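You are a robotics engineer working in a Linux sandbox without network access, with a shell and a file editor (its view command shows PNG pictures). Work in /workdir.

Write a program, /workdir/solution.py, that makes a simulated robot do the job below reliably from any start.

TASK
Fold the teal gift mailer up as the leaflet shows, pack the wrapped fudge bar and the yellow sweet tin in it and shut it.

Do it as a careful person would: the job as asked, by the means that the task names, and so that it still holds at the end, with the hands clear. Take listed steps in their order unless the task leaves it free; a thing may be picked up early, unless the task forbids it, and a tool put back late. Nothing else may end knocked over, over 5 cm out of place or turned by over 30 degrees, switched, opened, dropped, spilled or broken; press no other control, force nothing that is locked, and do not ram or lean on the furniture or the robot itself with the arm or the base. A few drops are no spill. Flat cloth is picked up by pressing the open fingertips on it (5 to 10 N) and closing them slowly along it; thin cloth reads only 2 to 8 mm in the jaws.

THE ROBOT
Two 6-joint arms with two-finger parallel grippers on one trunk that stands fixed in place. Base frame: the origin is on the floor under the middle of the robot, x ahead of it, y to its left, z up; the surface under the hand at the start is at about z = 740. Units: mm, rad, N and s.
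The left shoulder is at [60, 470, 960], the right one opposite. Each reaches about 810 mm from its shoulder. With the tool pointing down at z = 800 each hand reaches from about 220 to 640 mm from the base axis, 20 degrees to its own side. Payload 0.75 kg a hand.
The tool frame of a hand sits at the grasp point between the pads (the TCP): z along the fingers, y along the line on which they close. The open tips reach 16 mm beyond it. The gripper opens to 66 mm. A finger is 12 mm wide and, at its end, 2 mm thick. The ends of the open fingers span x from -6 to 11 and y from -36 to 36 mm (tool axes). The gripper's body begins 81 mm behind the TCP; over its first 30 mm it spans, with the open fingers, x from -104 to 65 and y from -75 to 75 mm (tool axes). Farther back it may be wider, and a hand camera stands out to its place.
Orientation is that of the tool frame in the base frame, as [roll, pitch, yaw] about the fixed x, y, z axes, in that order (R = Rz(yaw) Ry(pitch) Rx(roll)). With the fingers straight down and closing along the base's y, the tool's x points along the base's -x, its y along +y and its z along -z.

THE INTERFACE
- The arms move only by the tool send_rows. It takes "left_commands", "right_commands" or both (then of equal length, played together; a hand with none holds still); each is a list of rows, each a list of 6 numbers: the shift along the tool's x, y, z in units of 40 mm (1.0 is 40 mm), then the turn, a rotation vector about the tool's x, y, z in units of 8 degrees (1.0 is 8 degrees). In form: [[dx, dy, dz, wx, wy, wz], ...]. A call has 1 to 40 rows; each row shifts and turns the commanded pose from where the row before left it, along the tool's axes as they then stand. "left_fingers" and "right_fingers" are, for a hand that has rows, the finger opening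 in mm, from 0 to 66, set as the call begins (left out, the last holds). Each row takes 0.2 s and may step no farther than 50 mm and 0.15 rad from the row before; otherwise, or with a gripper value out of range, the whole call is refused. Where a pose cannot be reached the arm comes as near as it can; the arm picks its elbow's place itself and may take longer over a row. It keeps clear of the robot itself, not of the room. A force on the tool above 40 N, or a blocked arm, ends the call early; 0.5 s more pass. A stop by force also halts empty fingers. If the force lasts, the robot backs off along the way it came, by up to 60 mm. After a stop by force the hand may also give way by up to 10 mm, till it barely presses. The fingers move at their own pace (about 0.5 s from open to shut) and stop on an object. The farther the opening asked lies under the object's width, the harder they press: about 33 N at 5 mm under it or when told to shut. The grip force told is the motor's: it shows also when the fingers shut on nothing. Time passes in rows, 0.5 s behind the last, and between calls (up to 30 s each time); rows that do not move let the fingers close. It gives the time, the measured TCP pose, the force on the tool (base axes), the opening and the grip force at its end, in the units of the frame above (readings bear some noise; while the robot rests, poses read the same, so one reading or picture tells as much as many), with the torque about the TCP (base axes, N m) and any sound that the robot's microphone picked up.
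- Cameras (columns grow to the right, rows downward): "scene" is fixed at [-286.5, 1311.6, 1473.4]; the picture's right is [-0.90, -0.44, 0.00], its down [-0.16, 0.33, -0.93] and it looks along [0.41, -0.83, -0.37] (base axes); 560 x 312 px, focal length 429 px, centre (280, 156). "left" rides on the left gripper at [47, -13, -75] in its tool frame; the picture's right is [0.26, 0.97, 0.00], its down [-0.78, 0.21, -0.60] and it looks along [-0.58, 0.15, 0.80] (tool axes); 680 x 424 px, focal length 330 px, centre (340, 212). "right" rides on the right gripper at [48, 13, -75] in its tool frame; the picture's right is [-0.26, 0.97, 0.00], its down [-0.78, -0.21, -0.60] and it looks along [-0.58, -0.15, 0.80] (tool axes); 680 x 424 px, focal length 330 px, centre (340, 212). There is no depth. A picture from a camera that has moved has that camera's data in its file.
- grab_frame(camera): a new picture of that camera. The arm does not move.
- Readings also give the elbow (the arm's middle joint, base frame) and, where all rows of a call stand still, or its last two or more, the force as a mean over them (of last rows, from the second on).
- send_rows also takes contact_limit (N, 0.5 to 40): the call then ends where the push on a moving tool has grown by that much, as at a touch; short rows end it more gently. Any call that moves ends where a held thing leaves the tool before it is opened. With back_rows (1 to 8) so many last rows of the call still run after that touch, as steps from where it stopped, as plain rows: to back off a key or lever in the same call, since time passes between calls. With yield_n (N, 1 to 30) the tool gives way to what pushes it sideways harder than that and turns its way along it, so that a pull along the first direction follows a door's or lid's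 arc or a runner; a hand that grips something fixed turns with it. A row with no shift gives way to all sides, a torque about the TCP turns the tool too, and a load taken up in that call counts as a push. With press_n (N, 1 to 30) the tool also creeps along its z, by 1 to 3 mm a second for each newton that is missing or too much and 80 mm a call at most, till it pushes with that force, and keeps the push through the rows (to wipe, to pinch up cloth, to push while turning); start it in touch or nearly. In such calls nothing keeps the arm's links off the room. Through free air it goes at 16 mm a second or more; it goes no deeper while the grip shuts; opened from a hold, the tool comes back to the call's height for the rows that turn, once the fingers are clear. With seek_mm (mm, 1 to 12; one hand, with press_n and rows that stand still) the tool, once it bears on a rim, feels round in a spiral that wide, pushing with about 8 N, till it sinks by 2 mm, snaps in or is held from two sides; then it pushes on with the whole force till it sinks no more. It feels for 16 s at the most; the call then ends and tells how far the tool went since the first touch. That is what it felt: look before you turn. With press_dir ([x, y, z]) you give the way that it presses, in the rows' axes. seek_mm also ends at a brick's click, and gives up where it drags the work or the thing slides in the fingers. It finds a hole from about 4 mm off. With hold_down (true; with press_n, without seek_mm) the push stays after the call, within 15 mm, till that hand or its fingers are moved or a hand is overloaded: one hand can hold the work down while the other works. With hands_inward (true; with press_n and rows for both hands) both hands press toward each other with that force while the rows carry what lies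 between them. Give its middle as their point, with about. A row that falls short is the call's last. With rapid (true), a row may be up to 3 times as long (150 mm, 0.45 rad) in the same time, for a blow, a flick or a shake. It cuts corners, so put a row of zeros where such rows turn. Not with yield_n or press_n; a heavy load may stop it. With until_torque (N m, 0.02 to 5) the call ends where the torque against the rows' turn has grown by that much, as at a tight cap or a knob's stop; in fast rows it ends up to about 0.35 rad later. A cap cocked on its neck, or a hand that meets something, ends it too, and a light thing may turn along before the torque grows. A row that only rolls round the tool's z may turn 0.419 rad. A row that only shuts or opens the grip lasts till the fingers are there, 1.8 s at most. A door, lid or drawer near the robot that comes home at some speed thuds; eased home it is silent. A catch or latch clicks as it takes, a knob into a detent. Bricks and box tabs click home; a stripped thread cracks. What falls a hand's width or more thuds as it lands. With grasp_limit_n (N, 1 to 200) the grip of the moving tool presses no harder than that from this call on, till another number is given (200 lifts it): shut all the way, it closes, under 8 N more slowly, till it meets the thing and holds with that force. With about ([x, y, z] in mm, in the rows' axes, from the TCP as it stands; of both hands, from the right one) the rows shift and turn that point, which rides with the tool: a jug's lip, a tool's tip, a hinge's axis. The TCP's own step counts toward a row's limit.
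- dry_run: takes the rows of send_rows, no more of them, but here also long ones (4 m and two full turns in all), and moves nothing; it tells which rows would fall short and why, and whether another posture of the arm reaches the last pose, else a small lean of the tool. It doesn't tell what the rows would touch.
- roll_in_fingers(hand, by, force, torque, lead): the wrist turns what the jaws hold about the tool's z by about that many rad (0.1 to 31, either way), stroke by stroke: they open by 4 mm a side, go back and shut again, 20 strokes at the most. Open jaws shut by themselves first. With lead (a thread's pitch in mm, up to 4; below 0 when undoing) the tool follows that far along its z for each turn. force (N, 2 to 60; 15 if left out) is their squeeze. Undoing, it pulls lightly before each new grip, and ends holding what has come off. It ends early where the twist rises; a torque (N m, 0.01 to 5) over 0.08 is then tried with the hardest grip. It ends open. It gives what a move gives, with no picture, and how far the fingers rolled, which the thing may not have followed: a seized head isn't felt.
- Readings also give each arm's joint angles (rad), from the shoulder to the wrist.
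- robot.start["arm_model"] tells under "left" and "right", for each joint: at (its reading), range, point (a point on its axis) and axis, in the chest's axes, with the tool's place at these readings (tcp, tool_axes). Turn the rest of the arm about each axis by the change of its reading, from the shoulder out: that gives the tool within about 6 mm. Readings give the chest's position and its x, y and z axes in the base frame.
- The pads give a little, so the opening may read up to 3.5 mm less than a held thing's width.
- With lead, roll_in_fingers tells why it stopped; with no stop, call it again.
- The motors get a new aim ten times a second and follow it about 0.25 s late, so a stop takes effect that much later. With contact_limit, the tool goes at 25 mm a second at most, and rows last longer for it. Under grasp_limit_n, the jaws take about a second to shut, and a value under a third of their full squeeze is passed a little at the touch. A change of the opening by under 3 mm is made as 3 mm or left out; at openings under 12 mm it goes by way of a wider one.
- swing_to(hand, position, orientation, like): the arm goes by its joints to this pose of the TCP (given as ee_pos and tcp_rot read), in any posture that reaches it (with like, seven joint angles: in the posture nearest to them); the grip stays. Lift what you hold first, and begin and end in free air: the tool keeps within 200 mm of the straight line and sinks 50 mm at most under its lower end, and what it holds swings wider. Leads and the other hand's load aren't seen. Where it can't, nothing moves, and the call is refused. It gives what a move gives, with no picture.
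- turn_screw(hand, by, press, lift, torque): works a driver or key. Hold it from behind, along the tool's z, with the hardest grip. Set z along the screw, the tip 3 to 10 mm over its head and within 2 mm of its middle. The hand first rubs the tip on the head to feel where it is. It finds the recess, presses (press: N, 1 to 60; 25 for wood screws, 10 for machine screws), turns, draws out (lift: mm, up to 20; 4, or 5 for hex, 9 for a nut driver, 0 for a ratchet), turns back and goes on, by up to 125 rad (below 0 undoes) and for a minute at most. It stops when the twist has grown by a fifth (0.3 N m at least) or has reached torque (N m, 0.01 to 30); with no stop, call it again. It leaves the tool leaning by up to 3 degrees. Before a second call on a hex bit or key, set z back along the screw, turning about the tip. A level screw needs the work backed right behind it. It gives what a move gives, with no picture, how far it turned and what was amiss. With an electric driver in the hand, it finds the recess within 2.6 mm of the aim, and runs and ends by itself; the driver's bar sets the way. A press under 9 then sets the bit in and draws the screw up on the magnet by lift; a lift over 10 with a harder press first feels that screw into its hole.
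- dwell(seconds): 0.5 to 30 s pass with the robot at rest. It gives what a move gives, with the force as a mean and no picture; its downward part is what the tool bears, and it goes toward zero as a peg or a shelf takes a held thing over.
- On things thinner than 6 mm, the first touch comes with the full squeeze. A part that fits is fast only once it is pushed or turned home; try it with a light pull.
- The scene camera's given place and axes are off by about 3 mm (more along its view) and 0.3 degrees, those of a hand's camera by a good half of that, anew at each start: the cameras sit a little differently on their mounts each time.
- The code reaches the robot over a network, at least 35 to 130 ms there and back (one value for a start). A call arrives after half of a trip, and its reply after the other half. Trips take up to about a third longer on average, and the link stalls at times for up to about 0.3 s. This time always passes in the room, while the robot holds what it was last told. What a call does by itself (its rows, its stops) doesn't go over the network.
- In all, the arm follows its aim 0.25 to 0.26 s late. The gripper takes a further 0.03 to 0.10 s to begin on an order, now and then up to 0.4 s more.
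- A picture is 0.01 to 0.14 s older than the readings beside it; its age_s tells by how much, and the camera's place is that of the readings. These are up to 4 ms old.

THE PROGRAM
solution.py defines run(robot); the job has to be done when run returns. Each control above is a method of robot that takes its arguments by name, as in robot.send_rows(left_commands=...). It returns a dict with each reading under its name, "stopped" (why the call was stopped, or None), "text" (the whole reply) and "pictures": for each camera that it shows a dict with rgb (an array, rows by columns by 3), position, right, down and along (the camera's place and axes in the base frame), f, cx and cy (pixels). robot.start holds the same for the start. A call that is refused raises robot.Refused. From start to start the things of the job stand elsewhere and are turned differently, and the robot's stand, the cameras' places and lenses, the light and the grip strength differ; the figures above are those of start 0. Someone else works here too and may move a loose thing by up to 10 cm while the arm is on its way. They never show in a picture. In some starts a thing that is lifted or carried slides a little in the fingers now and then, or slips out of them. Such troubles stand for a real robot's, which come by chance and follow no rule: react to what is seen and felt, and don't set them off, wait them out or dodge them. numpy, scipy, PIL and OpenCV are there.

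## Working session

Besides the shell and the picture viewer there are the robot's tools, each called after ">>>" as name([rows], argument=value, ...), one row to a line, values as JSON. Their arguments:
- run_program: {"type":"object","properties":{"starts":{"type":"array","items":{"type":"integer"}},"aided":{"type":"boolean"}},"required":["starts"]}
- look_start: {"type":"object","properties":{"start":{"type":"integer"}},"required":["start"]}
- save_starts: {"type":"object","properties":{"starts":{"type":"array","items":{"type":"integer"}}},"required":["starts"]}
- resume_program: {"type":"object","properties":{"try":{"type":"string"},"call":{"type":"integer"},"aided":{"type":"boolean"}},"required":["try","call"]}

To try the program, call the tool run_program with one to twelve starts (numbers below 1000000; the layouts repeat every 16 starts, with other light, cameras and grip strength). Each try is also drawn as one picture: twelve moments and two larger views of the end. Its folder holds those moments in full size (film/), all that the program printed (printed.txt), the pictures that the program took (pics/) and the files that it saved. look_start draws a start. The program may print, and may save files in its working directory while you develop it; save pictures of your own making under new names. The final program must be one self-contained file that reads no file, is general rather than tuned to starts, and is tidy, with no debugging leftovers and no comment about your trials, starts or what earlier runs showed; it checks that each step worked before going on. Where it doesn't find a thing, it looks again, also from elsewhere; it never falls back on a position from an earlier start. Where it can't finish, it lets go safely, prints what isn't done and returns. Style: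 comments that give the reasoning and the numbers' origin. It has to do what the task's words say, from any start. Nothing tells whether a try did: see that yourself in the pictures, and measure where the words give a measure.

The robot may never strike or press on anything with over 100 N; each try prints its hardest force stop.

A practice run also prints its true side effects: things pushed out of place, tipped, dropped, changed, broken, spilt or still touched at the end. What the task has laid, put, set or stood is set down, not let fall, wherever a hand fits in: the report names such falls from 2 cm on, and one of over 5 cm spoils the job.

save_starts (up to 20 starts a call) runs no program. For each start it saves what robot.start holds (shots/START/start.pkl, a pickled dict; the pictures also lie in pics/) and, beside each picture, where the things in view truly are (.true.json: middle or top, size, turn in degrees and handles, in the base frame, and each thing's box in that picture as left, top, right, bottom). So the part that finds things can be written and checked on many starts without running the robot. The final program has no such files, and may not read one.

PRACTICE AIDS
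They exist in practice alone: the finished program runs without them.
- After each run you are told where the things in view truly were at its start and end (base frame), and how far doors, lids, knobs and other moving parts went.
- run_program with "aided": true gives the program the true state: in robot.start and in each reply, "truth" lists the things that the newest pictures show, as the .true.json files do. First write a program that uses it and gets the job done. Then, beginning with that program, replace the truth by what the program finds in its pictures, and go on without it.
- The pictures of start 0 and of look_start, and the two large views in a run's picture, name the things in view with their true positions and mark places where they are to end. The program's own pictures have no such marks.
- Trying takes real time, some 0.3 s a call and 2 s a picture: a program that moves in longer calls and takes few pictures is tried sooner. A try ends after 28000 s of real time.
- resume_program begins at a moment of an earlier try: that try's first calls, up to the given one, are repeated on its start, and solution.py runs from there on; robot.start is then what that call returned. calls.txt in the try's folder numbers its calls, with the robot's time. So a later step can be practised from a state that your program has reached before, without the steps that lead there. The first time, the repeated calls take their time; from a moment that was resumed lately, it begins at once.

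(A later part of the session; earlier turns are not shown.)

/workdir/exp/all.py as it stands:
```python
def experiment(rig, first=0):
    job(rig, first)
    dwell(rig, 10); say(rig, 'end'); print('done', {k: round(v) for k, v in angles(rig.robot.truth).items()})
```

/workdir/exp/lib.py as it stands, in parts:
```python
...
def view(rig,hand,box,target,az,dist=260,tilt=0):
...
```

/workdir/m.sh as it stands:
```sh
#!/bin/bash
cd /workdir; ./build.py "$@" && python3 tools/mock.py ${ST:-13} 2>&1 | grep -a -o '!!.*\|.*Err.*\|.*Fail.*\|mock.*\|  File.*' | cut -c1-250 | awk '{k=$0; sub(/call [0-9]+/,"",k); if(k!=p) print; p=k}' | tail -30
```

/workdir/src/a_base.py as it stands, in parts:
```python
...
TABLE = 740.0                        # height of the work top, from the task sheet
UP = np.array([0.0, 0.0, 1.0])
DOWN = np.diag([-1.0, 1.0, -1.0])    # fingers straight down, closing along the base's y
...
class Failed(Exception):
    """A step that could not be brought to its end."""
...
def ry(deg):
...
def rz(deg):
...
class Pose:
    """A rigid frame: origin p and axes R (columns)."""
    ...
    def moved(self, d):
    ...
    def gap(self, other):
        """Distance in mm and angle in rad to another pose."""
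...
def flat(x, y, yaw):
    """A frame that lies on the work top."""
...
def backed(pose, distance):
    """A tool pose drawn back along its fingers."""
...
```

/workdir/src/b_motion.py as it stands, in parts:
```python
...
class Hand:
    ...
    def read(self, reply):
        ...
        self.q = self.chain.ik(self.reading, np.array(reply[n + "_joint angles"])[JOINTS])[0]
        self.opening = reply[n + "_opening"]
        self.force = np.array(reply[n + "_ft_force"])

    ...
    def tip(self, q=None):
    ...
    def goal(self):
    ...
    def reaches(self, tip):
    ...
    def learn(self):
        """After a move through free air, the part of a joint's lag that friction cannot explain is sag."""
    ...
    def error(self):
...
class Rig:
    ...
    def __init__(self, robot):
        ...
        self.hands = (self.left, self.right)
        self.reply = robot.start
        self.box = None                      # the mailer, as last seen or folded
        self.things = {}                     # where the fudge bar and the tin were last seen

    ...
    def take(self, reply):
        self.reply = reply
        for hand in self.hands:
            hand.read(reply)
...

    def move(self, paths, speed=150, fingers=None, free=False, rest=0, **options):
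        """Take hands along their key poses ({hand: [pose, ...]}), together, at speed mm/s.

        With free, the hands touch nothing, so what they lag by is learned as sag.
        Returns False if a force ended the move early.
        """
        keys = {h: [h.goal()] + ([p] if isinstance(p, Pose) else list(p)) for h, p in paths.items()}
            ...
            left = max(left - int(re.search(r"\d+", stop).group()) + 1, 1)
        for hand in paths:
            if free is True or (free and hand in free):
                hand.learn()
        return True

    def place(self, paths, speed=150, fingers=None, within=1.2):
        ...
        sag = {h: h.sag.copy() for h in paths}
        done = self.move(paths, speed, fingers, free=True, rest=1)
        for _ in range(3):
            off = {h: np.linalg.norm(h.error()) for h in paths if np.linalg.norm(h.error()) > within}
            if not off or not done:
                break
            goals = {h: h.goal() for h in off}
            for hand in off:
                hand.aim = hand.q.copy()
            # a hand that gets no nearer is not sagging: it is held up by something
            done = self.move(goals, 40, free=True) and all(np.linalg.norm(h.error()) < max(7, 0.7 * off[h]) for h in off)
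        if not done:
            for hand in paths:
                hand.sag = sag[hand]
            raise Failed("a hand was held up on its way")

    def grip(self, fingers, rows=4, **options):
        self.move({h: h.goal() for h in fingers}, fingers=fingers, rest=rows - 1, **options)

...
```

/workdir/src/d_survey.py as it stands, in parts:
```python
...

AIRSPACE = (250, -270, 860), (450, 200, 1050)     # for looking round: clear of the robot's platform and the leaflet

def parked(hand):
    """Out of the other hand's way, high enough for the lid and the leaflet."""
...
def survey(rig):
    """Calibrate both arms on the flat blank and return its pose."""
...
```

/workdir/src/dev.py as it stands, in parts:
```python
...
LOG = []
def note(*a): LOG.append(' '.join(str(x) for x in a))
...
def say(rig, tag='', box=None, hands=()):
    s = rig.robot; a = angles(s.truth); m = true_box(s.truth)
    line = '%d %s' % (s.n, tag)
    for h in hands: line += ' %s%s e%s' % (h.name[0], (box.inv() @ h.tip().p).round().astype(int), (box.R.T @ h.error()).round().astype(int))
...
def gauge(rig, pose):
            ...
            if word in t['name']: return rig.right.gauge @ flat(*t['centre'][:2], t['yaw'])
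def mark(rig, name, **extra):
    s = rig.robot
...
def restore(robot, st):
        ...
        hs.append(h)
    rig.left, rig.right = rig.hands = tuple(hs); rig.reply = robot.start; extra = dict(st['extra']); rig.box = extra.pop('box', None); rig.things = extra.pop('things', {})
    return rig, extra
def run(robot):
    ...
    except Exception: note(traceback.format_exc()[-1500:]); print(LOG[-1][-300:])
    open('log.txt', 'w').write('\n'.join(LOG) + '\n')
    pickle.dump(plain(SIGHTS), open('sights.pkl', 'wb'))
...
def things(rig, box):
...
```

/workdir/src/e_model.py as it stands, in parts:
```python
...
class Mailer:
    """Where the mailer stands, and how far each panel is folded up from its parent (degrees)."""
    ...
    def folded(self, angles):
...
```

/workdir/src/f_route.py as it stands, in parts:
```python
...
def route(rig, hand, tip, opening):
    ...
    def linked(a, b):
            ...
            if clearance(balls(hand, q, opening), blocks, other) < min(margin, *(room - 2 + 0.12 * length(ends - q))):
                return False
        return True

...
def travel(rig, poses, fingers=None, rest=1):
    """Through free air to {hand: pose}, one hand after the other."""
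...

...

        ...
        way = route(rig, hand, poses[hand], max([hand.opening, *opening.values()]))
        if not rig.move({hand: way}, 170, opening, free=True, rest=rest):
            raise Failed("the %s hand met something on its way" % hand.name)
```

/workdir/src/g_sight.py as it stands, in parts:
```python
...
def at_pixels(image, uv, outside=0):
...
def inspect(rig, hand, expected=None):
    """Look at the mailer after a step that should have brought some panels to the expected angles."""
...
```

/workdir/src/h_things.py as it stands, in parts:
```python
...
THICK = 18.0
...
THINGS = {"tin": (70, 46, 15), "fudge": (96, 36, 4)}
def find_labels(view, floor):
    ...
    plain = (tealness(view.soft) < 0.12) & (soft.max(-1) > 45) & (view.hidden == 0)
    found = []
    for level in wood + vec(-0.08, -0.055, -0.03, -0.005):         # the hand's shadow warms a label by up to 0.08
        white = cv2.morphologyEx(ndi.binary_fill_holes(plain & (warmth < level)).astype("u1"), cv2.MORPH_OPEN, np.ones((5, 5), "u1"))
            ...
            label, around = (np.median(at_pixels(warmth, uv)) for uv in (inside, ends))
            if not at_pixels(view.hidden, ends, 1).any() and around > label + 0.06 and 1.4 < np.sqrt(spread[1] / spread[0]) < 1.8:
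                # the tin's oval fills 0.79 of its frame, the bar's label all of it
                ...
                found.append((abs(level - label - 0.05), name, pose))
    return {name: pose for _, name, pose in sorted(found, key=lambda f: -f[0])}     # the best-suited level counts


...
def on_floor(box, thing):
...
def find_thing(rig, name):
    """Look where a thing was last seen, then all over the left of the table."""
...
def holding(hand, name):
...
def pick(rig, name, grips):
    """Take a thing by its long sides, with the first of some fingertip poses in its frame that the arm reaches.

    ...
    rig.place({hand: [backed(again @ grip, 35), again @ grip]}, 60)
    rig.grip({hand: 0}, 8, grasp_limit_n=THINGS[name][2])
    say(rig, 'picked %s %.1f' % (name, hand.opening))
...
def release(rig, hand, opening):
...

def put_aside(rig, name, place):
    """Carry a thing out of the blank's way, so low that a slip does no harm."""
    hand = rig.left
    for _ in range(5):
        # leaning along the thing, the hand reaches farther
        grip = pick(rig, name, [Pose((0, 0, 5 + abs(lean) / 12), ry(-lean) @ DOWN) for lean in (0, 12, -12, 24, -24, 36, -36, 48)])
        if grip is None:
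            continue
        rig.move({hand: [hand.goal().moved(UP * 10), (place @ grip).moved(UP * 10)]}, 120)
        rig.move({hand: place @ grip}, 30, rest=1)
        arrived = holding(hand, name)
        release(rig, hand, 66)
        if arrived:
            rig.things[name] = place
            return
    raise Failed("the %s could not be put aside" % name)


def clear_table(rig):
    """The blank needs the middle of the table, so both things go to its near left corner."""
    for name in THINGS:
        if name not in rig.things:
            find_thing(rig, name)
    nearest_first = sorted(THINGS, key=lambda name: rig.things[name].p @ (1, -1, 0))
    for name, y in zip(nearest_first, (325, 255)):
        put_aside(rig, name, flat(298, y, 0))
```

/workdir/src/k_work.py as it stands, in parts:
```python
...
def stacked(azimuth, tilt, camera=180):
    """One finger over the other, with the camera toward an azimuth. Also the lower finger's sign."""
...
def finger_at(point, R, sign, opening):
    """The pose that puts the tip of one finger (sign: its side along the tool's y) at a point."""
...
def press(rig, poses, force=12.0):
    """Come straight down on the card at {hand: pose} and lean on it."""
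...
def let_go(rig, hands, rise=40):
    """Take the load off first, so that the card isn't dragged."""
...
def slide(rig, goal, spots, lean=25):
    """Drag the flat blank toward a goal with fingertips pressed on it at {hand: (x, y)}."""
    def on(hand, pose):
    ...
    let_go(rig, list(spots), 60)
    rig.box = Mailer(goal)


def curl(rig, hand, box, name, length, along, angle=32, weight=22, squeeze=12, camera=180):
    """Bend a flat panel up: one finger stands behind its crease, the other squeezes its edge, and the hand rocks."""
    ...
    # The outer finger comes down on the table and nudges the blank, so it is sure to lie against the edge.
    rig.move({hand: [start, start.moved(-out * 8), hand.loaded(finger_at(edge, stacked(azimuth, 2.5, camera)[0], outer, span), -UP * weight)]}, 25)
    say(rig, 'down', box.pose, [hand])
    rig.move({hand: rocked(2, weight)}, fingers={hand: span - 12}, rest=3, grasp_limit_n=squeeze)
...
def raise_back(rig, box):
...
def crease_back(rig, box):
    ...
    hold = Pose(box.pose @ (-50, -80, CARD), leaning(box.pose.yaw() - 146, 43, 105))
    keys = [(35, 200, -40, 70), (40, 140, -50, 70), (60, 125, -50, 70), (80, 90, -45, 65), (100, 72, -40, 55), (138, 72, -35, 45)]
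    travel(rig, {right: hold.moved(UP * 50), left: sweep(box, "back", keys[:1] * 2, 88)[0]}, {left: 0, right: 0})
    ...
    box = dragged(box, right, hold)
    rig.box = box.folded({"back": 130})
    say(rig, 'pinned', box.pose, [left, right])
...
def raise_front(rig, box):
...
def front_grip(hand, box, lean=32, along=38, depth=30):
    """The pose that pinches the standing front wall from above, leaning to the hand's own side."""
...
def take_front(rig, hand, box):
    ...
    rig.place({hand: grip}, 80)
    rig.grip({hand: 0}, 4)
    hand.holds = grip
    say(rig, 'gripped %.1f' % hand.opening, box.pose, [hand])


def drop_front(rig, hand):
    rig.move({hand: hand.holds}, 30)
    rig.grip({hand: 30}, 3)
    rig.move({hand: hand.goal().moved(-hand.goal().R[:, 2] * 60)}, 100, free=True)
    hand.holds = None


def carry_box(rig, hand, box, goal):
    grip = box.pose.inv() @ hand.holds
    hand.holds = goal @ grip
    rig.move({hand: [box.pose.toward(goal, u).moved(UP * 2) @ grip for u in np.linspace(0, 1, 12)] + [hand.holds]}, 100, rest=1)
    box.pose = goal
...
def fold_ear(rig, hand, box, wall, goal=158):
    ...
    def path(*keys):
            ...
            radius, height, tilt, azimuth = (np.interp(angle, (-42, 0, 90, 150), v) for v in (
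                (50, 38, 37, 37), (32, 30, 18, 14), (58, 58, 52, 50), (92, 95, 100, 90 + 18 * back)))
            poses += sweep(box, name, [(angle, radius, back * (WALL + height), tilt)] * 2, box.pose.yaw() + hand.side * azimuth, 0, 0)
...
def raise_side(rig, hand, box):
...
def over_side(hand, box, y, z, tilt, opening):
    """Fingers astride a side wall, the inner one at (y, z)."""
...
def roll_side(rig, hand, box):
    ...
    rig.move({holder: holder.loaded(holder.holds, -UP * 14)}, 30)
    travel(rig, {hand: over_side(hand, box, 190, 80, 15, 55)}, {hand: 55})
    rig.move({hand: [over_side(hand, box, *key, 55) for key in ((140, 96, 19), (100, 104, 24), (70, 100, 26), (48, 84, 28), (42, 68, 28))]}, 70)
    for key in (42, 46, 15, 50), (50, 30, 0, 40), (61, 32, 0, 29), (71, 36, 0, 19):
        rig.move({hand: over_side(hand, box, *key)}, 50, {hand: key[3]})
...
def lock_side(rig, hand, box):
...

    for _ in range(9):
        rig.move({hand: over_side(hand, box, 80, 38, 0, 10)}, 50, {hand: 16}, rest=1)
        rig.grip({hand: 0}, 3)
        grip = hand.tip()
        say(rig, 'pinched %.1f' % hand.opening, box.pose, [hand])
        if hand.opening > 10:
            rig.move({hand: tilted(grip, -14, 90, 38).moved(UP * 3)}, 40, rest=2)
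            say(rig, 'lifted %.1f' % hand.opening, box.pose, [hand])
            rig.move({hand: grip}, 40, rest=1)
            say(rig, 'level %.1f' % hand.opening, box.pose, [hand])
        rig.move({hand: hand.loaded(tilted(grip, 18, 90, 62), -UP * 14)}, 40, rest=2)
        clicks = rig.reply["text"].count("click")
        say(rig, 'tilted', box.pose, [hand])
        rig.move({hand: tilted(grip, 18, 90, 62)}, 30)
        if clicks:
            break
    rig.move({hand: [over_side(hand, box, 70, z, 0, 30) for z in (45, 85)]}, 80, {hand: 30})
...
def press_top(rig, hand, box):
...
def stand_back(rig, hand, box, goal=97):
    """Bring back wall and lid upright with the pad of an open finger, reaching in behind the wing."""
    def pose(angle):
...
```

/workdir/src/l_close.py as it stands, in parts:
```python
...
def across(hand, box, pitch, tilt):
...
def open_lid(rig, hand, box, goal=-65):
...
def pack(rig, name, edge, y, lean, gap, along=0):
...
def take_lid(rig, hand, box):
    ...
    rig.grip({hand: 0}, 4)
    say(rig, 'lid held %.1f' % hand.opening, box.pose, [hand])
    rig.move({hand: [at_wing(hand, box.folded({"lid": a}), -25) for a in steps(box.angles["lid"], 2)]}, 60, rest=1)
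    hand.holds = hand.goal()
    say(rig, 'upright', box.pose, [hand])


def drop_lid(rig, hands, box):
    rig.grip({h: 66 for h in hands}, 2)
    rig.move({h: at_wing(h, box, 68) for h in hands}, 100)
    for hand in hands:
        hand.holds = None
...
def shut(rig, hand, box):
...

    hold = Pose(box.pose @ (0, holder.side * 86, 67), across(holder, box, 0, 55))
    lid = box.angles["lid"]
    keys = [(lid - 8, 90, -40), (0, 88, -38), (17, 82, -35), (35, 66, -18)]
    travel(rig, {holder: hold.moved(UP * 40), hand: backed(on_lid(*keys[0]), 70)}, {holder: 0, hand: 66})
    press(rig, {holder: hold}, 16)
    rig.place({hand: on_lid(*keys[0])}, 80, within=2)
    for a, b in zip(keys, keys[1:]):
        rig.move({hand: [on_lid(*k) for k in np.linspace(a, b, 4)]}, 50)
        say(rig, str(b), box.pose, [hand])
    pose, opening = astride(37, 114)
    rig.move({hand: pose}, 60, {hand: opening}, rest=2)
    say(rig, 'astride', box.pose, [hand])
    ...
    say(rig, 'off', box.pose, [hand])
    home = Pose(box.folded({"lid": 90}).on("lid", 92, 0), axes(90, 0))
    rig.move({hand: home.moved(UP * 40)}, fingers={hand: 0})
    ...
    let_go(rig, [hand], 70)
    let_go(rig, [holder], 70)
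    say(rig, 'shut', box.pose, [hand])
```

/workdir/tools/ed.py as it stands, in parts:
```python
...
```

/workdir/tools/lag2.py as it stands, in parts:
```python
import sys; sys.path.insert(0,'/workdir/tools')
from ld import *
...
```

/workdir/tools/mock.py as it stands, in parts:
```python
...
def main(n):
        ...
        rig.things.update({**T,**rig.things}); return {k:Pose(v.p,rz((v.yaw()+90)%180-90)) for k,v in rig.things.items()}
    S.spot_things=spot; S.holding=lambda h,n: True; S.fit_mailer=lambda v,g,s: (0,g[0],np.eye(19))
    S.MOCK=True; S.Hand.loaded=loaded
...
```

```bash
cd /workdir && python3 - <<'E'
import sys; sys.path.insert(0,'/workdir/tools')
from ed import *
# --- motion: force stops abort the step; clicks are counted
sub('b_motion','''        self.reply = robot.start
''','''        self.clicks = 0                      # heard so far
''')
sub('b_motion','''        self.reply = reply
''','''        self.clicks += reply["text"].count("click")
''')
sub('b_motion','''        With free, the hands touch nothing, so what they lag by is learned as sag.
        Returns False if a force ended the move early.
''','''        With free, the hands touch nothing, so what they lag by is learned as sag.
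''')
sub('b_motion','''                return False
            left = max(''','''                raise Failed("the move was stopped by a force")
            left = max(''')
sub('b_motion','''        for hand in paths:
            if free is True or (free and hand in free):
                hand.learn()
        return True
''','''        for hand in paths if free else ():
            hand.learn()
''')
cut('b_motion','        done = self.move(paths, speed, fingers, free=True, rest=1)','    def grip(','''        self.move(paths, speed, fingers, free=True, rest=1)
        for _ in range(3):
            off = {h: np.linalg.norm(h.error()) for h in paths if np.linalg.norm(h.error()) > within}
            if not off:
                break
            goals = {h: h.goal() for h in off}
            for hand in off:
                hand.aim = hand.q.copy()
            self.move(goals, 40, free=True)
            # a hand that gets no nearer is not sagging: it is held up by something
            if any(np.linalg.norm(h.error()) > max(7, 0.7 * off[h]) for h in off):
                for hand in paths:
                    hand.sag = sag[hand]
                raise Failed("a hand was held up on its way")

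''')
sub('f_route','''        if not rig.move({hand: way}, 170, opening, free=True, rest=rest):
            raise Failed("the %s hand met something on its way" % hand.name)
''','''        rig.move({hand: way}, 170, opening, free=True, rest=rest)
''')
sub('dev','rig.reply = robot.start; ','rig.clicks = 0; ')
sub('d_survey','(450, 200, 1050)','(450, 330, 1050)')
# --- labels
cut('h_things','            if not at_pixels(view.hidden, ends, 1).any() and around','    return {name: pose for _','''            if at_pixels(near_hidden, np.vstack([ends, contour[:, 0]]), 1).any() or not 1.4 < np.sqrt(spread[1] / spread[0]) < 1.8:
                continue
            # the tin's label is an oval (0.79 of its frame) on yellow, the bar's fills its frame and lies on tan
            name, low, high = ("tin", 0.18, 1) if m["m00"] < 0.87 * np.prod(cv2.minAreaRect(rim)[1]) else ("fudge", 0.07, 0.24)
            if low < around - label < high:
                found.append((abs(level - label - 0.05), name, pose))
''')
sub('h_things','''    found = []
    for level''','''    found, near_hidden = [], cv2.dilate(view.hidden, np.ones((5, 5), "u1"))
    for level''')
sub('h_things','rig.grip({hand: 0}, 8, grasp_limit_n=THINGS[name][2])','rig.grip({hand: 0}, 14, grasp_limit_n=THINGS[name][2])      # under so light a limit the jaws shut slowly')
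cut('h_things','def put_aside',None,'''def put_aside(rig, name, place):
    """Carry a thing to a place, just high enough to pass over the other one. Tells whether it got there."""
    hand, lift = rig.left, UP * (THICK + 6)
    # leaning along the thing, the hand reaches farther
    grip = pick(rig, name, [Pose((0, 0, 5 + abs(lean) / 12), ry(-lean) @ DOWN) for lean in (0, 12, -12, 24, -24, 36, -36, 48)])
    if grip is None:
        return False
    rig.move({hand: [hand.goal().moved(lift), (place @ grip).moved(lift)]}, 120)
    if holding(hand, name):
        rig.move({hand: place @ grip}, 30, rest=1)
    arrived = holding(hand, name)
    release(rig, hand, 66)
    rig.things[name] = place
    return arrived and np.linalg.norm(find_thing(rig, name).p - place.p) < 15


def clear_table(rig):
    """The blank needs the middle of the table, so both things go to its near left corner."""
    names, places = list(THINGS), [flat(298, y, 0) for y in (325, 255)]
    for _ in range(10):
        for name in names:
            if name not in rig.things:
                find_thing(rig, name)
        name = min(names, key=lambda n: places[0].gap(rig.things[n])[0])       # so that the place is sure to be free
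        if attempt(rig, lambda: put_aside(rig, name, places[0])):
            names.remove(name)
            places.pop(0)
        if not names:
            return
    raise Failed("the table could not be cleared")
''')
open('/workdir/src/f_route.py','a').write('''

def back_off(rig, hands):
    """After trouble: take the load off, set down what is carried, open a little and draw back."""
    for hand in hands:
        rig.move({hand: hand.tip()}, 60)
        while hand.grip_force > 1.5 and hand.opening > 30 and hand.error()[2] < 5 and hand.tip().p[2] > TABLE + 8:
            rig.move({hand: hand.goal().moved(-UP * 4)}, 40, rest=1)
        rig.grip({hand: min(hand.opening + 14, 66)}, 2, grasp_limit_n=200)
        hand.holds = None
        for distance in (80, 40):
            if hand.reaches(backed(hand.goal(), distance)) and hand.goal().p[2] < TABLE + 200:
                rig.move({hand: backed(hand.goal(), distance).moved(UP * 10)}, 80)
                break


def attempt(rig, action):
    """What an action returns, or None if it was cut short; then the hands that hold nothing are drawn back."""
    try:
        return action()
    except Failed as trouble:
        print("Trying again:", trouble)
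        note('TROUBLE', trouble)
        back_off(rig, [hand for hand in rig.hands if not hand.holds])
''')
sub('b_motion','''        self.opening = reply[n + "_opening"]
''','''        self.opening, self.grip_force = reply[n + "_opening"], reply[n + "_grip_force"]
''')
# --- work
sub('k_work','''    rig.move({hand: [start, start.moved(-out * 8), hand.loaded(finger_at(edge, stacked(azimuth, 2.5, camera)[0], outer, span), -UP * weight)]}, 25)
''','''    nudge = [hand.loaded(start.moved(-out * d), -UP * 5) for d in (0, 11)]
    rig.move({hand: nudge + [hand.loaded(finger_at(edge, stacked(azimuth, 2.5, camera)[0], outer, span), -UP * weight)]}, 25)
''')
sub('k_work','''keys = [(35, 200, -40, 70), (40, 140, -50, 70), (60, 125, -50, 70), (80, 90, -45, 65), (100, 72, -40, 55), (138, 72, -35, 45)]''',
'''keys = [(35, 200, -40, 70), (40, 140, -50, 70), (60, 125, -55, 70), (80, 80, -55, 65), (100, 50, -50, 55), (135, 52, -45, 45),
            (150, 70, -35, 45)]''')
sub('k_work','rig.box = box.folded({"back": 130})','rig.box = box.folded({"back": 138})')
sub('k_work','(32, 30, 18, 14)','(29, 26, 17, 14)')
sub('k_work','''    rig.box = Mailer(goal)
''','''    rig.box = Mailer(goal, rig.box.angles)
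''')
sub('k_work','''    for _ in range(9):
        rig.move({hand: over_side(hand, box, 80''','''    heard = rig.clicks
    for _ in range(8):
        rig.move({hand: over_side(hand, box, 80''')
sub('k_work','''        clicks = rig.reply["text"].count("click")
''','')
sub('k_work','        if clicks:\n','        if rig.clicks > heard:\n')
sub('k_work','''    travel(rig, {hand: over_side(hand, box, 190, 80, 15, 55)}, {hand: 55})
    rig.move({hand: [over_side(hand, box, *key, 55) for key in ((140, 96, 19), (100, 104, 24), (70, 100, 26), (48, 84, 28), (42, 68, 28))]}, 70)
''','''    if box.angles["top", hand.side] + box.angles["inner", hand.side] < 60:
        keys = (190, 80, 15), (140, 96, 19), (100, 104, 24), (70, 100, 26), (48, 84, 28), (42, 68, 28)
    else:                                     # rolled before and sprung out: the outer finger stands the wall up first
        keys = (130, 85, 55), (100, 86, 50), (72, 90, 45), (52, 84, 40), (44, 68, 30)
    travel(rig, {hand: over_side(hand, box, *keys[0], 55)}, {hand: 55})
    rig.move({hand: [over_side(hand, box, *key, 55) for key in keys[1:]]}, 70)
''')
cut('l_close','''    hold = Pose(box.pose @ (0, holder.side * 86, 67)''','''    pose, opening = astride(37, 114)''','''    hold = Pose(box.pose @ (0, holder.side * 86, 67), across(holder, box, 0, 55))
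    lid = box.angles["lid"]
    angles = np.linspace(min(lid - 8, 25), 35, 4)
    keys = np.c_[angles, np.interp(angles, (0, 17, 35), (88, 82, 66)), np.interp(angles, (0, 17, 35), (-38, -35, -18))]
    travel(rig, {holder: hold.moved(UP * 40), hand: backed(on_lid(*keys[0]), 70)}, {holder: 0, hand: 66})
    press(rig, {holder: hold}, 16)
    rig.place({hand: on_lid(*keys[0])}, 80, within=2)
    for a, b in zip(keys, keys[1:]):
        rig.move({hand: [on_lid(*k) for k in np.linspace(a, b, 4)]}, 50)
        say(rig, str(b), box.pose, [hand])
''')
cut('l_close','''    home = Pose(box.folded''',None,'''    let_go(rig, [holder], 70)


def press_lid(rig, hand, box):
    """Press the lid's front edge down, so that the tuck flap is all the way in."""
    home = Pose(box.folded({"lid": 90}).on("lid", 92, 0), across(hand, box, 0, 0) @ rz(180))
    travel(rig, {hand: home.moved(UP * 45)}, {hand: 0})
    rig.move({hand: [home, hand.loaded(home, -UP * 14)]}, 30, rest=2)
    say(rig, 'home', box.pose, [hand])
    let_go(rig, [hand], 70)
    say(rig, 'shut', box.pose, [hand])
''')
E
cat > src/m_job.py <<'E'


# ---------------------------------------------------------------- the job

def until(rig, what, actions, hand, expected, good, tries=4):
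    """Do a step's actions and look at the outcome with a hand's camera, till the panels' angles are good."""
    for _ in range(tries):
        note('==', what)
        attempt(rig, lambda: [action() for action in actions])
        if good(inspect(rig, hand, expected)):
            mark(rig, what)
            return
    raise Failed(what + " did not work")


def both(name, angle):
    return {(name, side): angle for side in (1, -1)}


def stands_at(box, goal, shift, turn):
    return box.pose.gap(goal)[0] < shift and np.degrees(box.pose.gap(goal)[1]) < turn


def to_site(rig, shift=10, turn=5):
    """Slide the blank to where both hands reach it, its lid to the left."""
    left, right = rig.hands
    site = flat(412, -46, 76)
    for _ in range(10):
        yaw, flat_yet = rig.box.pose.yaw(), rig.box.angles["back"] < 15
        if stands_at(rig.box, site, shift, turn if flat_yet else 180):
            return
        if rig.box.pose.gap(site)[0] > 45 or not flat_yet:
            attempt(rig, lambda: slide(rig, flat(410, -40, yaw), {right: (30 if flat_yet else -10, 0)}, 15))
        elif yaw < 0:                         # in two goes, so that each hand stays on its own side
            attempt(rig, lambda: slide(rig, flat(412, -55, 30), {left: (0, 150), right: (0, -150)}))
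        else:
            attempt(rig, lambda: slide(rig, site, {left: (90, 110), right: (-90, -110)}))
        inspect(rig, right)
    raise Failed("the blank could not be brought to its place")


def hold_at(rig, hand, goal):
    """Hold the mailer by its front wall and carry it to a goal, unless it is held there already."""
    other = rig.other(hand)
    for _ in range(5):
        for holder in rig.hands:
            if holder.holds and not (holder is hand and grips_front(hand, rig.box)):
                drop_front(rig, holder)
        if hand.holds and stands_at(rig.box, goal, 25, 8):
            return
        if not hand.holds:
            inspect(rig, hand)
            attempt(rig, lambda: take_front(rig, hand, rig.box))
        if hand.holds:
            travel(rig, {other: parked(other)})
            attempt(rig, lambda: carry_box(rig, hand, rig.box, goal))
            inspect(rig, other)
    raise Failed("the mailer could not be held by its front wall")


def raise_walls(rig):
    """Leaflet step 2. A flat panel is first bent up a little, so that a finger gets under it."""
    left, right = rig.hands
    inspect(rig, right)
    to_site(rig)

    def at_site():
        to_site(rig, 32, 10)

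    until(rig, "bending the tuck flap", [at_site, lambda: curl(rig, left, rig.box, "tuck", 54.3, 0)],
          left, {"tuck": 15}, lambda a: a["tuck"] > 9)
    until(rig, "raising the back wall", [at_site, lambda: raise_back(rig, rig.box)],
          right, {"back": 52, "lid": 1}, lambda a: a["back"] > 35)
    until(rig, "bending the front wall", [at_site, lambda: curl(rig, right, rig.box, "front", 52, 0, 27)],
          right, {"front": 12}, lambda a: a["front"] > 7)
    until(rig, "creasing the back wall", [at_site, lambda: crease_back(rig, rig.box)],
          right, {"back": 86, "lid": 1, **both("back ear", -14)}, lambda a: a["back"] > 81)
    until(rig, "raising the front wall", [lambda: to_site(rig, 60), lambda: raise_front(rig, rig.box)],
          right, {"front": 84, **both("front ear", -13)}, lambda a: a["front"] > 75)


def fold_ears(rig):
    """Leaflet step 3."""
    for hand, place in (rig.left, flat(405, -20, 0)), (rig.right, flat(411, 92, 0)):
        for wall in ("front", "back"):
            ear = (wall + " ear", hand.side)
            until(rig, "folding the %s %s" % (hand.name, ear[0]),
                  [lambda: hold_at(rig, rig.other(hand), place), lambda: fold_ear(rig, hand, rig.box, wall)],
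                  hand, {ear: 80}, lambda a: a[ear] > 72)
    until(rig, "standing the back wall", [lambda: stand_back(rig, rig.right, rig.box)], rig.right, {"back": 85, "lid": 1}, lambda a: a["back"] > 77)


def fold_side(rig, hand, raising, rolling):
    """Leaflet steps 4 and 5 for one side, with the mailer at the places where the hand reaches best."""
    holder = rig.other(hand)
    outer, top, inner, *ears = ((name, hand.side) for name in ("outer", "top", "inner", "front ear", "back ear"))
    until(rig, "raising the %s wall" % hand.name, [lambda: hold_at(rig, holder, raising), lambda: raise_side(rig, hand, rig.box)],
          hand, {outer: 45, top: 14, inner: 2}, lambda a: a[outer] > 35)
    locked = {outer: 90, top: 87, inner: 93, "front": 89, "back": 89}
    until(rig, "locking the %s wall" % hand.name,
          [lambda: hold_at(rig, holder, rolling), lambda: roll_side(rig, hand, rig.box), lambda: lock_side(rig, hand, rig.box),
           lambda: press_top(rig, hand, rig.box.folded(locked))],
          hand, locked, lambda a: a[outer] > 83 and a[top] + a[inner] > 160)
    rig.box = rig.box.folded({**locked, **dict.fromkeys(ears, 89)})       # the ears are out of sight now


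def pack_things(rig):
    """The lid is bent back out of the hand's way; the tin goes to the back, the bar in front of it."""
    left, right = rig.hands
    until(rig, "opening the lid", [lambda: hold_at(rig, right, flat(368, 95, -6)), lambda: open_lid(rig, left, rig.box)],
          left, {"lid": -27}, lambda a: a["lid"] < -20)
    drop_front(rig, right)
    inspect(rig, left)
    for name, how in ("tin", (4, -24, 20, 1)), ("fudge", (-4, 11, -9, 4, 11)):
        for _ in range(6):
            attempt(rig, lambda: pack(rig, name, *how))
            inspect(rig, left)
            if on_floor(rig.box, find_thing(rig, name)):
                break
        else:
            raise Failed("the %s could not be packed" % name)


def shut_lid(rig):
    """Leaflet steps 6 and 7."""
    left, right = rig.hands

    def lid_in_right_hand():
        if not (right.holds and grips_card(right)):
            drop_lid(rig, [hand for hand in rig.hands if hand.holds], rig.box)
            inspect(rig, right)
            take_lid(rig, right, rig.box)
            inspect(rig, left, {"lid": 2})

    def wings():
        fold_wing(rig, left, rig.box)
        drop_lid(rig, [right], rig.box)
        inspect(rig, right, {("wing", 1): 172})
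        fold_wing(rig, right, rig.box)
        drop_lid(rig, [left, right], rig.box)

    until(rig, "folding the tuck flap", [lid_in_right_hand, lambda: fold_tuck(rig, left, rig.box)], left, {"tuck": 75}, lambda a: a["tuck"] > 60)
    until(rig, "folding the wings", [lid_in_right_hand, wings], left, {("wing", 1): 103, ("wing", -1): 91, "lid": -5},
          lambda a: min(a["wing", 1], a["wing", -1]) > 80)
    until(rig, "shutting the lid", [lambda: rig.box.angles["lid"] > 70 or shut(rig, left, rig.box), lambda: press_lid(rig, left, rig.box.folded({"lid": 90, "tuck": 90}))],
          left, {"lid": 91, "tuck": 88}, lambda a: a["lid"] > 86)


def job(rig, first=0, last=99):
    left, right = rig.hands
    stages = [lambda: clear_table(rig), lambda: raise_walls(rig), lambda: fold_ears(rig),
              lambda: fold_side(rig, right, flat(411, 92, 0), flat(390, 0, 0)),
              lambda: fold_side(rig, left, flat(400, -20, 0), flat(400, -20, 0)),
              lambda: pack_things(rig), lambda: shut_lid(rig)]
    if not first:
        rig.box = Mailer(survey(rig))
        gauge(rig, rig.box.pose)
    for i in range(first, min(last + 1, len(stages))):
        mark(rig, str(i), first=i)
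        stages[i]()
    travel(rig, {hand: parked(hand) for hand in rig.hands if not hand.holds})
E
python3 - <<'E'
import sys; sys.path.insert(0,'/workdir/tools')
from ed import *
sub('k_work','''    rig.grip({hand: 0}, 4)
    hand.holds = grip
    say(rig, 'gripped %.1f' % hand.opening, box.pose, [hand])
''','''    rig.grip({hand: 0}, 4)
    say(rig, 'gripped %.1f' % hand.opening, box.pose, [hand])
    if not grips_card(hand):
        raise Failed("the front wall is not in the fingers")
    hand.holds = grip


def grips_card(hand):
    """One or two layers of card read 1.8 to 5.5 mm."""
    return 0.9 < hand.opening < 7


def grips_front(hand, box):
    """Whether the hand still has the front wall, about where it took it."""
    return grips_card(hand) and front_grip(hand, box).gap(hand.tip())[0] < 22
''')
sub('l_close','''    say(rig, 'lid held %.1f' % hand.opening, box.pose, [hand])
''','''    say(rig, 'lid held %.1f' % hand.opening, box.pose, [hand])
    if not grips_card(hand):
        raise Failed("the lid is not in the fingers")
''')
sub('l_close','''    rig.grip({h: 66 for h in hands}, 2)
    rig.move({h: at_wing(h, box, 68) for h in hands}, 100)
''','''    if hands:
        rig.grip({h: 66 for h in hands}, 2)
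        rig.move({h: at_wing(h, box, 68) for h in hands}, 100)
''')
sub('l_close','''    say(rig, 'pinched %.1f' % hand.opening, box.pose, [hand])
    keys = [tuck''','''    say(rig, 'pinched %.1f' % hand.opening, box.pose, [hand])
    if not grips_card(hand):
        raise Failed("the tuck flap is not in the fingers")
    keys = [tuck''')
sub('l_close','''    hand.holds = hand.goal()
    say(rig, 'pinched %.1f' % hand.opening, box.pose, [hand])
''','''    say(rig, 'pinched %.1f' % hand.opening, box.pose, [hand])
    if not grips_card(hand):
        raise Failed("the wing is not in the fingers")
    hand.holds = hand.goal()
''')
s=open('/workdir/tools/mock.py').read()
s=s.replace("S.holding=lambda h,n: True;","S.holding=lambda h,n: True; S.grips_card=lambda h: True;")
open('/workdir/tools/mock.py','w').write(s)
E
./m.sh exp/all.py;  python3 tools/labels.py 060
```

```text
!! call 80 {'right wrist leaflet': 10}
!! call 81 {'right wrist leaflet': 8}
!! call 85 {'right wrist leaflet': 0}
!! call 95 {'left rail platform': 10}
!! call 96 {'left rail platform': 8}
!! call 102 {'left rail platform': 8, 'hands': 14}
!! call 103 {'left rail platform': 8, 'hands': 13}
!! call 105 {'left rail platform': 8, 'hands': 14}
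!! call 106 {'left rail platform': 10}
!! call 118 {'left d405 platform': 4}
!! call 406 {'hands': 2}
!! call 407 {'hands': 5}
mock time 928 s, 411 calls
/060_start0 36:f2,t2 38:f2,t3 40:f2 51:t3 53:t3-f 55:f4 66:t2 68:t1
060_start13 35:t1,f1 37:f1 39:t1,f0 49:t1 51:t1 393:t1 395:t1 410:t1 412:t1 414:t0 416: 418:t1 420: 422:f1,t1 424:f0 437:t1,f1
060_start15 35:f0 37:t1 39:f0-t 41:f2 52: 54:f1 56:t1 58:t3 385:t1 387:t2 398:t1 400:t1 402:t1-f 404:f2 418:t1,f1
/060_start3 36:f3 38:t5,f3 40:f3,t5 42:f3,t7 51:t3 53:t4 380:t3 382:t5 386:t3 388:t3 390:t5-f 402:t1 404:t3 406:t2 408: 410:t3 412: 414:t2,f3 416:f6 431:f1,t1
/060_start5 35:t3,f2 37:t4,f2 39:f4,t5 50:t4 52:t4 371:t3 373:t5 387:t4 389:t6 391:t5 393: 395:t6 397: 399:t4,f2 401:f5 417:t4,f4
/060_start8 35:t0,f1 37:t1,f1 39:t1,f1 50:t1 52:t1
```

```bash
cd /workdir && python3 - <<'E'
import sys; sys.path.insert(0,'/workdir/tools')
from ed import *
sub('l_close','''    travel(rig, {hand: home.moved(UP * 45)}, {hand: 0})''','''    travel(rig, {rig.other(hand): parked(rig.other(hand)), hand: home.moved(UP * 45)}, {hand: 0})''')
sub('m_job','''    for _ in range(tries):
        note('==', what)''','''    if skipped(rig, what): return
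    for _ in range(tries):
        note('==', what)''')
sub('m_job','''    inspect(rig, right)
    to_site(rig)
''','''    if not skipped(rig, "bending the tuck flap"):
        inspect(rig, right)
        to_site(rig)
''')
sub('dev','''    s = rig.robot
    s.states[name] =''','''    s = rig.robot; DONE['first'] = extra.get('first', DONE['first']); DONE['done'] = DONE['done'] + [name]; extra = dict(DONE)
    s.states[name] =''')
sub('dev','''def mark(rig''','''DONE = dict(first=0, done=[])
def skipped(rig, what): return what in DONE['done']
def mark(rig''')
sub('dev',"rig.things = extra.pop('things', {})","rig.things = extra.pop('things', {}); DONE['done'] = extra.pop('done', [])")
sub('dev',"""    open('log.txt', 'w')""","""    print('tries', sum(l.startswith('==') for l in LOG), 'trouble', sum('TROUBLE' in l for l in LOG))
    open('log.txt', 'w')""")
E
ST=0 ./m.sh exp/all.py
```

```text
!! call 89 {'right wrist leaflet': 10}
!! call 90 {'right wrist leaflet': 8}
!! call 94 {'right wrist leaflet': 0}
!! call 104 {'left rail platform': 10}
!! call 105 {'left rail platform': 8}
!! call 111 {'left rail platform': 8, 'hands': 14}
!! call 115 {'left rail platform': 10}
!! call 127 {'left d405 platform': 4}
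mock time 945 s, 420 calls
```

>>> run_program(starts=[0,8,1,2,4,6,7,9,10,11,12,14], aided=true)

```text
start 0: the program ran to its end; ended at 847 s after 371 calls; force stops 0; side effects: giftbox front is still touched; picture: runs/061_start0/film.png
truly, at the start (base frame, mm): teal gift mailer middle [428.0, -168.0, 741.0], turned -125.0 degrees; wrapped fudge bar middle [351.0, 206.0, 749.0], turned 28.0 degrees; teal gift mailer inside top [431.0, -170.0, 743.0], turned -125.0 degrees; yellow sweet tin middle [446.0, 108.0, 749.0], turned 41.0 degrees; teal gift mailer right outer wall middle [359.0, -265.0, 741.0], turned to -0.0 degrees (shut 90.0, open 0.0); teal gift mailer right front ear middle [298.0, -209.0, 741.0], turned to -0.0 degrees (shut 90.0, open 0.0); teal gift mailer front wall middle [359.0, -120.0, 741.0], turned to 0.0 degrees (shut 90.0, open 0.0); teal gift mailer right wall top middle [339.0, -293.0, 741.0], turned to 0.0 degrees (shut 90.0, open 0.0); teal gift mailer right back ear middle [432.0, -304.0, 741.0], turned to 0.0 degrees (shut 90.0, open 0.0); teal gift mailer right inner wall middle [320.0, -320.0, 741.0], turned to 0.0 degrees (shut 90.0, open 0.0); teal gift mailer back wall middle [496.0, -217.0, 741.0], turned to -0.0 degrees (shut 90.0, open 0.0); teal gift mailer left front ear middle [423.0, -32.0, 741.0], turned to -0.0 degrees (shut 90.0, open 0.0); teal gift mailer left outer wall middle [497.0, -71.0, 741.0], turned to -0.0 degrees (shut 90.0, open 0.0); teal gift mailer right lid wing middle [506.0, -346.0, 741.0], turned to 0.0 degrees (shut 90.0, open 0.0); teal gift mailer lid middle [564.0, -264.0, 741.0], turned to -0.0 degrees (shut 90.0, open 0.0); teal gift mailer left back ear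 middle [558.0, -127.0, 741.0], turned to 0.0 degrees (shut 90.0, open 0.0)
truly, at the end (base frame, mm): teal gift mailer middle [396.0, 4.0, 742.0], turned -89.0 degrees; wrapped fudge bar middle [301.0, 325.0, 749.0], turned 0.0 degrees; teal gift mailer inside top [400.0, 4.0, 743.0], turned -89.0 degrees; yellow sweet tin middle [299.0, 257.0, 749.0], turned 0.0 degrees; teal gift mailer left front ear middle [363.0, 92.0, 772.0], turned to 81.9 degrees (shut 90.0, open 0.0); teal gift mailer front wall middle [341.0, 3.0, 772.0], turned to 87.6 degrees (shut 90.0, open 0.0); teal gift mailer left outer wall middle [394.0, 123.0, 742.0], turned to 0.7 degrees (shut 90.0, open 0.0); teal gift mailer left back ear middle [430.0, 94.0, 774.0], turned to 78.4 degrees (shut 90.0, open 0.0); teal gift mailer left wall top middle [394.0, 157.0, 742.0], turned to 0.3 degrees (shut 90.0, open 0.0); teal gift mailer back wall middle [454.0, 5.0, 772.0], turned to 80.9 degrees (shut 90.0, open 0.0); teal gift mailer right front ear middle [366.0, -84.0, 772.0], turned to 84.6 degrees (shut 90.0, open 0.0); teal gift mailer left inner wall middle [393.0, 190.0, 743.0], turned to 0.2 degrees (shut 90.0, open 0.0); teal gift mailer lid middle [467.0, 5.0, 853.0], turned to 0.3 degrees (shut 90.0, open 0.0); teal gift mailer left lid wing middle [465.0, 104.0, 853.0], turned to 0.1 degrees (shut 90.0, open 0.0); teal gift mailer right inner wall middle [397.0, -95.0, 807.0], turned to 71.0 degrees (shut 90.0, open 0.0); teal gift mailer right back ear middle [432.0, -84.0, 774.0], turned to 80.8 degrees (shut 90.0, open 0.0)
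truly, parts that move: teal gift mailer right outer wall turns from 90 (shut) to 0 (open) degrees: -0 at the start, -0 to 90.5 on the way, 51.5 at the end; teal gift mailer right front ear turns from 90 (shut) to 0 (open) degrees: -0 at the start, -48.2 to 157.2 on the way, 84.6 at the end; teal gift mailer front wall turns from 90 (shut) to 0 (open) degrees: 0 at the start, 0 to 152.1 on the way, 87.6 at the end; teal gift mailer right wall top turns from 90 (shut) to 0 (open) degrees: 0 at the start, 0 to 73 on the way, 37 at the end; teal gift mailer right back ear turns from 90 (shut) to 0 (open) degrees: 0 at the start, -15 to 159.5 on the way, 80.8 at the end; teal gift mailer right inner wall turns from 90 (shut) to 0 (open) degrees: 0 at the start, 0 to 123.7 on the way, 71 at the end; teal gift mailer back wall turns from 90 (shut) to 0 (open) degrees: -0 at the start, -0 to 143.5 on the way, 80.9 at the end; teal gift mailer left front ear turns from 90 (shut) to 0 (open) degrees: -0 at the start, -48.2 to 161.7 on the way, 81.9 at the end
Trying again: the right hand cannot reach [391. -68. 799.]
Trying again: the right hand cannot reach [391. -68. 800.]
Trying again: the right hand cannot reach [391. -69. 800.]
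FAILED locking the right wall did not work [('experiment', 2098), ('job', 1943), ('<lambda>', 1935), ('fold_side', 1883), ('until', 1795)]
tries 15 trouble 3

start 8: the program ran to its end; ended at 1059 s after 488 calls; force stops 0; side effects: none; picture: runs/061_start8/film.png
truly, at the start (base frame, mm): teal gift mailer middle [327.0, -101.0, 741.0], turned -84.0 degrees; wrapped fudge bar middle [305.0, 221.0, 749.0], turned -18.0 degrees; teal gift mailer inside top [331.0, -100.0, 743.0], turned -84.0 degrees; yellow sweet tin middle [497.0, 180.0, 749.0], turned -5.0 degrees; teal gift mailer left inner wall middle [309.0, 84.0, 741.0], turned to 0.0 degrees (shut 90.0, open 0.0); teal gift mailer left wall top middle [312.0, 51.0, 741.0], turned to 0.0 degrees (shut 90.0, open 0.0); teal gift mailer left outer wall middle [315.0, 18.0, 741.0], turned to -0.0 degrees (shut 90.0, open 0.0); teal gift mailer left back ear middle [399.0, 16.0, 741.0], turned to 0.0 degrees (shut 90.0, open 0.0); teal gift mailer right outer wall middle [339.0, -219.0, 741.0], turned to -0.0 degrees (shut 90.0, open 0.0); teal gift mailer right front ear middle [256.0, -217.0, 741.0], turned to -0.0 degrees (shut 90.0, open 0.0); teal gift mailer front wall middle [244.0, -109.0, 741.0], turned to 0.0 degrees (shut 90.0, open 0.0); teal gift mailer right wall top middle [343.0, -253.0, 741.0], turned to 0.0 degrees (shut 90.0, open 0.0); teal gift mailer right back ear middle [420.0, -200.0, 741.0], turned to 0.0 degrees (shut 90.0, open 0.0); teal gift mailer back wall middle [411.0, -92.0, 741.0], turned to -0.0 degrees (shut 90.0, open 0.0); teal gift mailer left lid wing middle [483.0, 15.0, 741.0], turned to 0.0 degrees (shut 90.0, open 0.0); teal gift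 mailer right inner wall middle [346.0, -286.0, 741.0], turned to 0.0 degrees (shut 90.0, open 0.0)
truly, at the end (base frame, mm): teal gift mailer middle [390.0, 90.0, 741.0], turned -94.0 degrees; teal gift mailer left wall top middle [397.0, 175.0, 803.0], turned to 88.8 degrees (shut 90.0, open 0.0); teal gift mailer left lid wing middle [397.0, 161.0, 778.0], turned to 103.1 degrees (shut 90.0, open 0.0); teal gift mailer lid middle [391.0, 90.0, 800.0], turned to 91.4 degrees (shut 90.0, open 0.0); teal gift mailer left outer wall middle [397.0, 178.0, 772.0], turned to 89.5 degrees (shut 90.0, open 0.0); teal gift mailer front wall middle [337.0, 94.0, 772.0], turned to 89.2 degrees (shut 90.0, open 0.0); teal gift mailer tuck flap middle [340.0, 94.0, 771.0], turned to 88.2 degrees (shut 90.0, open 0.0); teal gift mailer back wall middle [443.0, 86.0, 772.0], turned to 91.2 degrees (shut 90.0, open 0.0); teal gift mailer right wall top middle [384.0, 5.0, 803.0], turned to 84.9 degrees (shut 90.0, open 0.0); teal gift mailer right inner wall middle [384.0, 9.0, 773.0], turned to 94.4 degrees (shut 90.0, open 0.0); teal gift mailer right outer wall middle [384.0, 2.0, 772.0], turned to 89.6 degrees (shut 90.0, open 0.0); leaflet middle [532.0, -599.0, 873.0], turned -78.0 degrees
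truly, parts that move: teal gift mailer left inner wall turns from 90 (shut) to 0 (open) degrees: 0 at the start, 0 to 110.4 on the way, 90.5 at the end; teal gift mailer left wall top turns from 90 (shut) to 0 (open) degrees: 0 at the start, 0 to 99.7 on the way, 88.8 at the end; teal gift mailer left outer wall turns from 90 (shut) to 0 (open) degrees: -0 at the start, -0 to 90.4 on the way, 89.5 at the end; teal gift mailer left back ear turns from 90 (shut) to 0 (open) degrees: 0 at the start, -26.2 to 160.8 on the way, 89.5 at the end; teal gift mailer right outer wall turns from 90 (shut) to 0 (open) degrees: -0 at the start, -0 to 90.4 on the way, 89.6 at the end; teal gift mailer right front ear turns from 90 (shut) to 0 (open) degrees: -0 at the start, -45.7 to 155.6 on the way, 89.5 at the end; teal gift mailer front wall turns from 90 (shut) to 0 (open) degrees: 0 at the start, 0 to 151.4 on the way, 89.2 at the end; teal gift mailer right wall top turns from 90 (shut) to 0 (open) degrees: 0 at the start, -0.1 to 86.2 on the way, 84.9 at the end
done {'lT': 89, 'lW': 103, 'LID': 91, 'lO': 90, 'lI': 90, 'lBE': 90, 'FW': 89, 'TF': 88, 'BW': 91, 'rT': 85, 'rW': 92, 'rFE': 90}
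tries 18 trouble 0

start 1: the program ran to its end; ended at 1140 s after 536 calls; force stops 0; side effects: none; picture: runs/061_start1/film.png
truly, at the start (base frame, mm): teal gift mailer middle [369.0, -182.0, 741.0], turned -90.0 degrees; wrapped fudge bar middle [335.0, 141.0, 749.0], turned -12.0 degrees; teal gift mailer inside top [373.0, -182.0, 743.0], turned -90.0 degrees; yellow sweet tin middle [522.0, 36.0, 749.0], turned -20.0 degrees; teal gift mailer right outer wall middle [370.0, -301.0, 741.0], turned to -0.0 degrees (shut 90.0, open 0.0); teal gift mailer right front ear middle [287.0, -291.0, 741.0], turned to -0.0 degrees (shut 90.0, open 0.0); teal gift mailer front wall middle [285.0, -182.0, 741.0], turned to 0.0 degrees (shut 90.0, open 0.0); teal gift mailer right wall top middle [370.0, -335.0, 741.0], turned to 0.0 degrees (shut 90.0, open 0.0); teal gift mailer right back ear middle [452.0, -290.0, 741.0], turned to 0.0 degrees (shut 90.0, open 0.0); teal gift mailer right inner wall middle [370.0, -368.0, 741.0], turned to 0.0 degrees (shut 90.0, open 0.0); teal gift mailer back wall middle [453.0, -181.0, 741.0], turned to -0.0 degrees (shut 90.0, open 0.0); teal gift mailer left front ear middle [286.0, -74.0, 741.0], turned to -0.0 degrees (shut 90.0, open 0.0); teal gift mailer left outer wall middle [368.0, -63.0, 741.0], turned to -0.0 degrees (shut 90.0, open 0.0); teal gift mailer right lid wing middle [536.0, -280.0, 741.0], turned to 0.0 degrees (shut 90.0, open 0.0); teal gift mailer left back ear middle [451.0, -73.0, 741.0], turned to 0.0 degrees (shut 90.0, open 0.0); teal gift mailer lid middle [535.0, -181.0, 741.0], turned to -0.0 degrees (shut 90.0, open 0.0)
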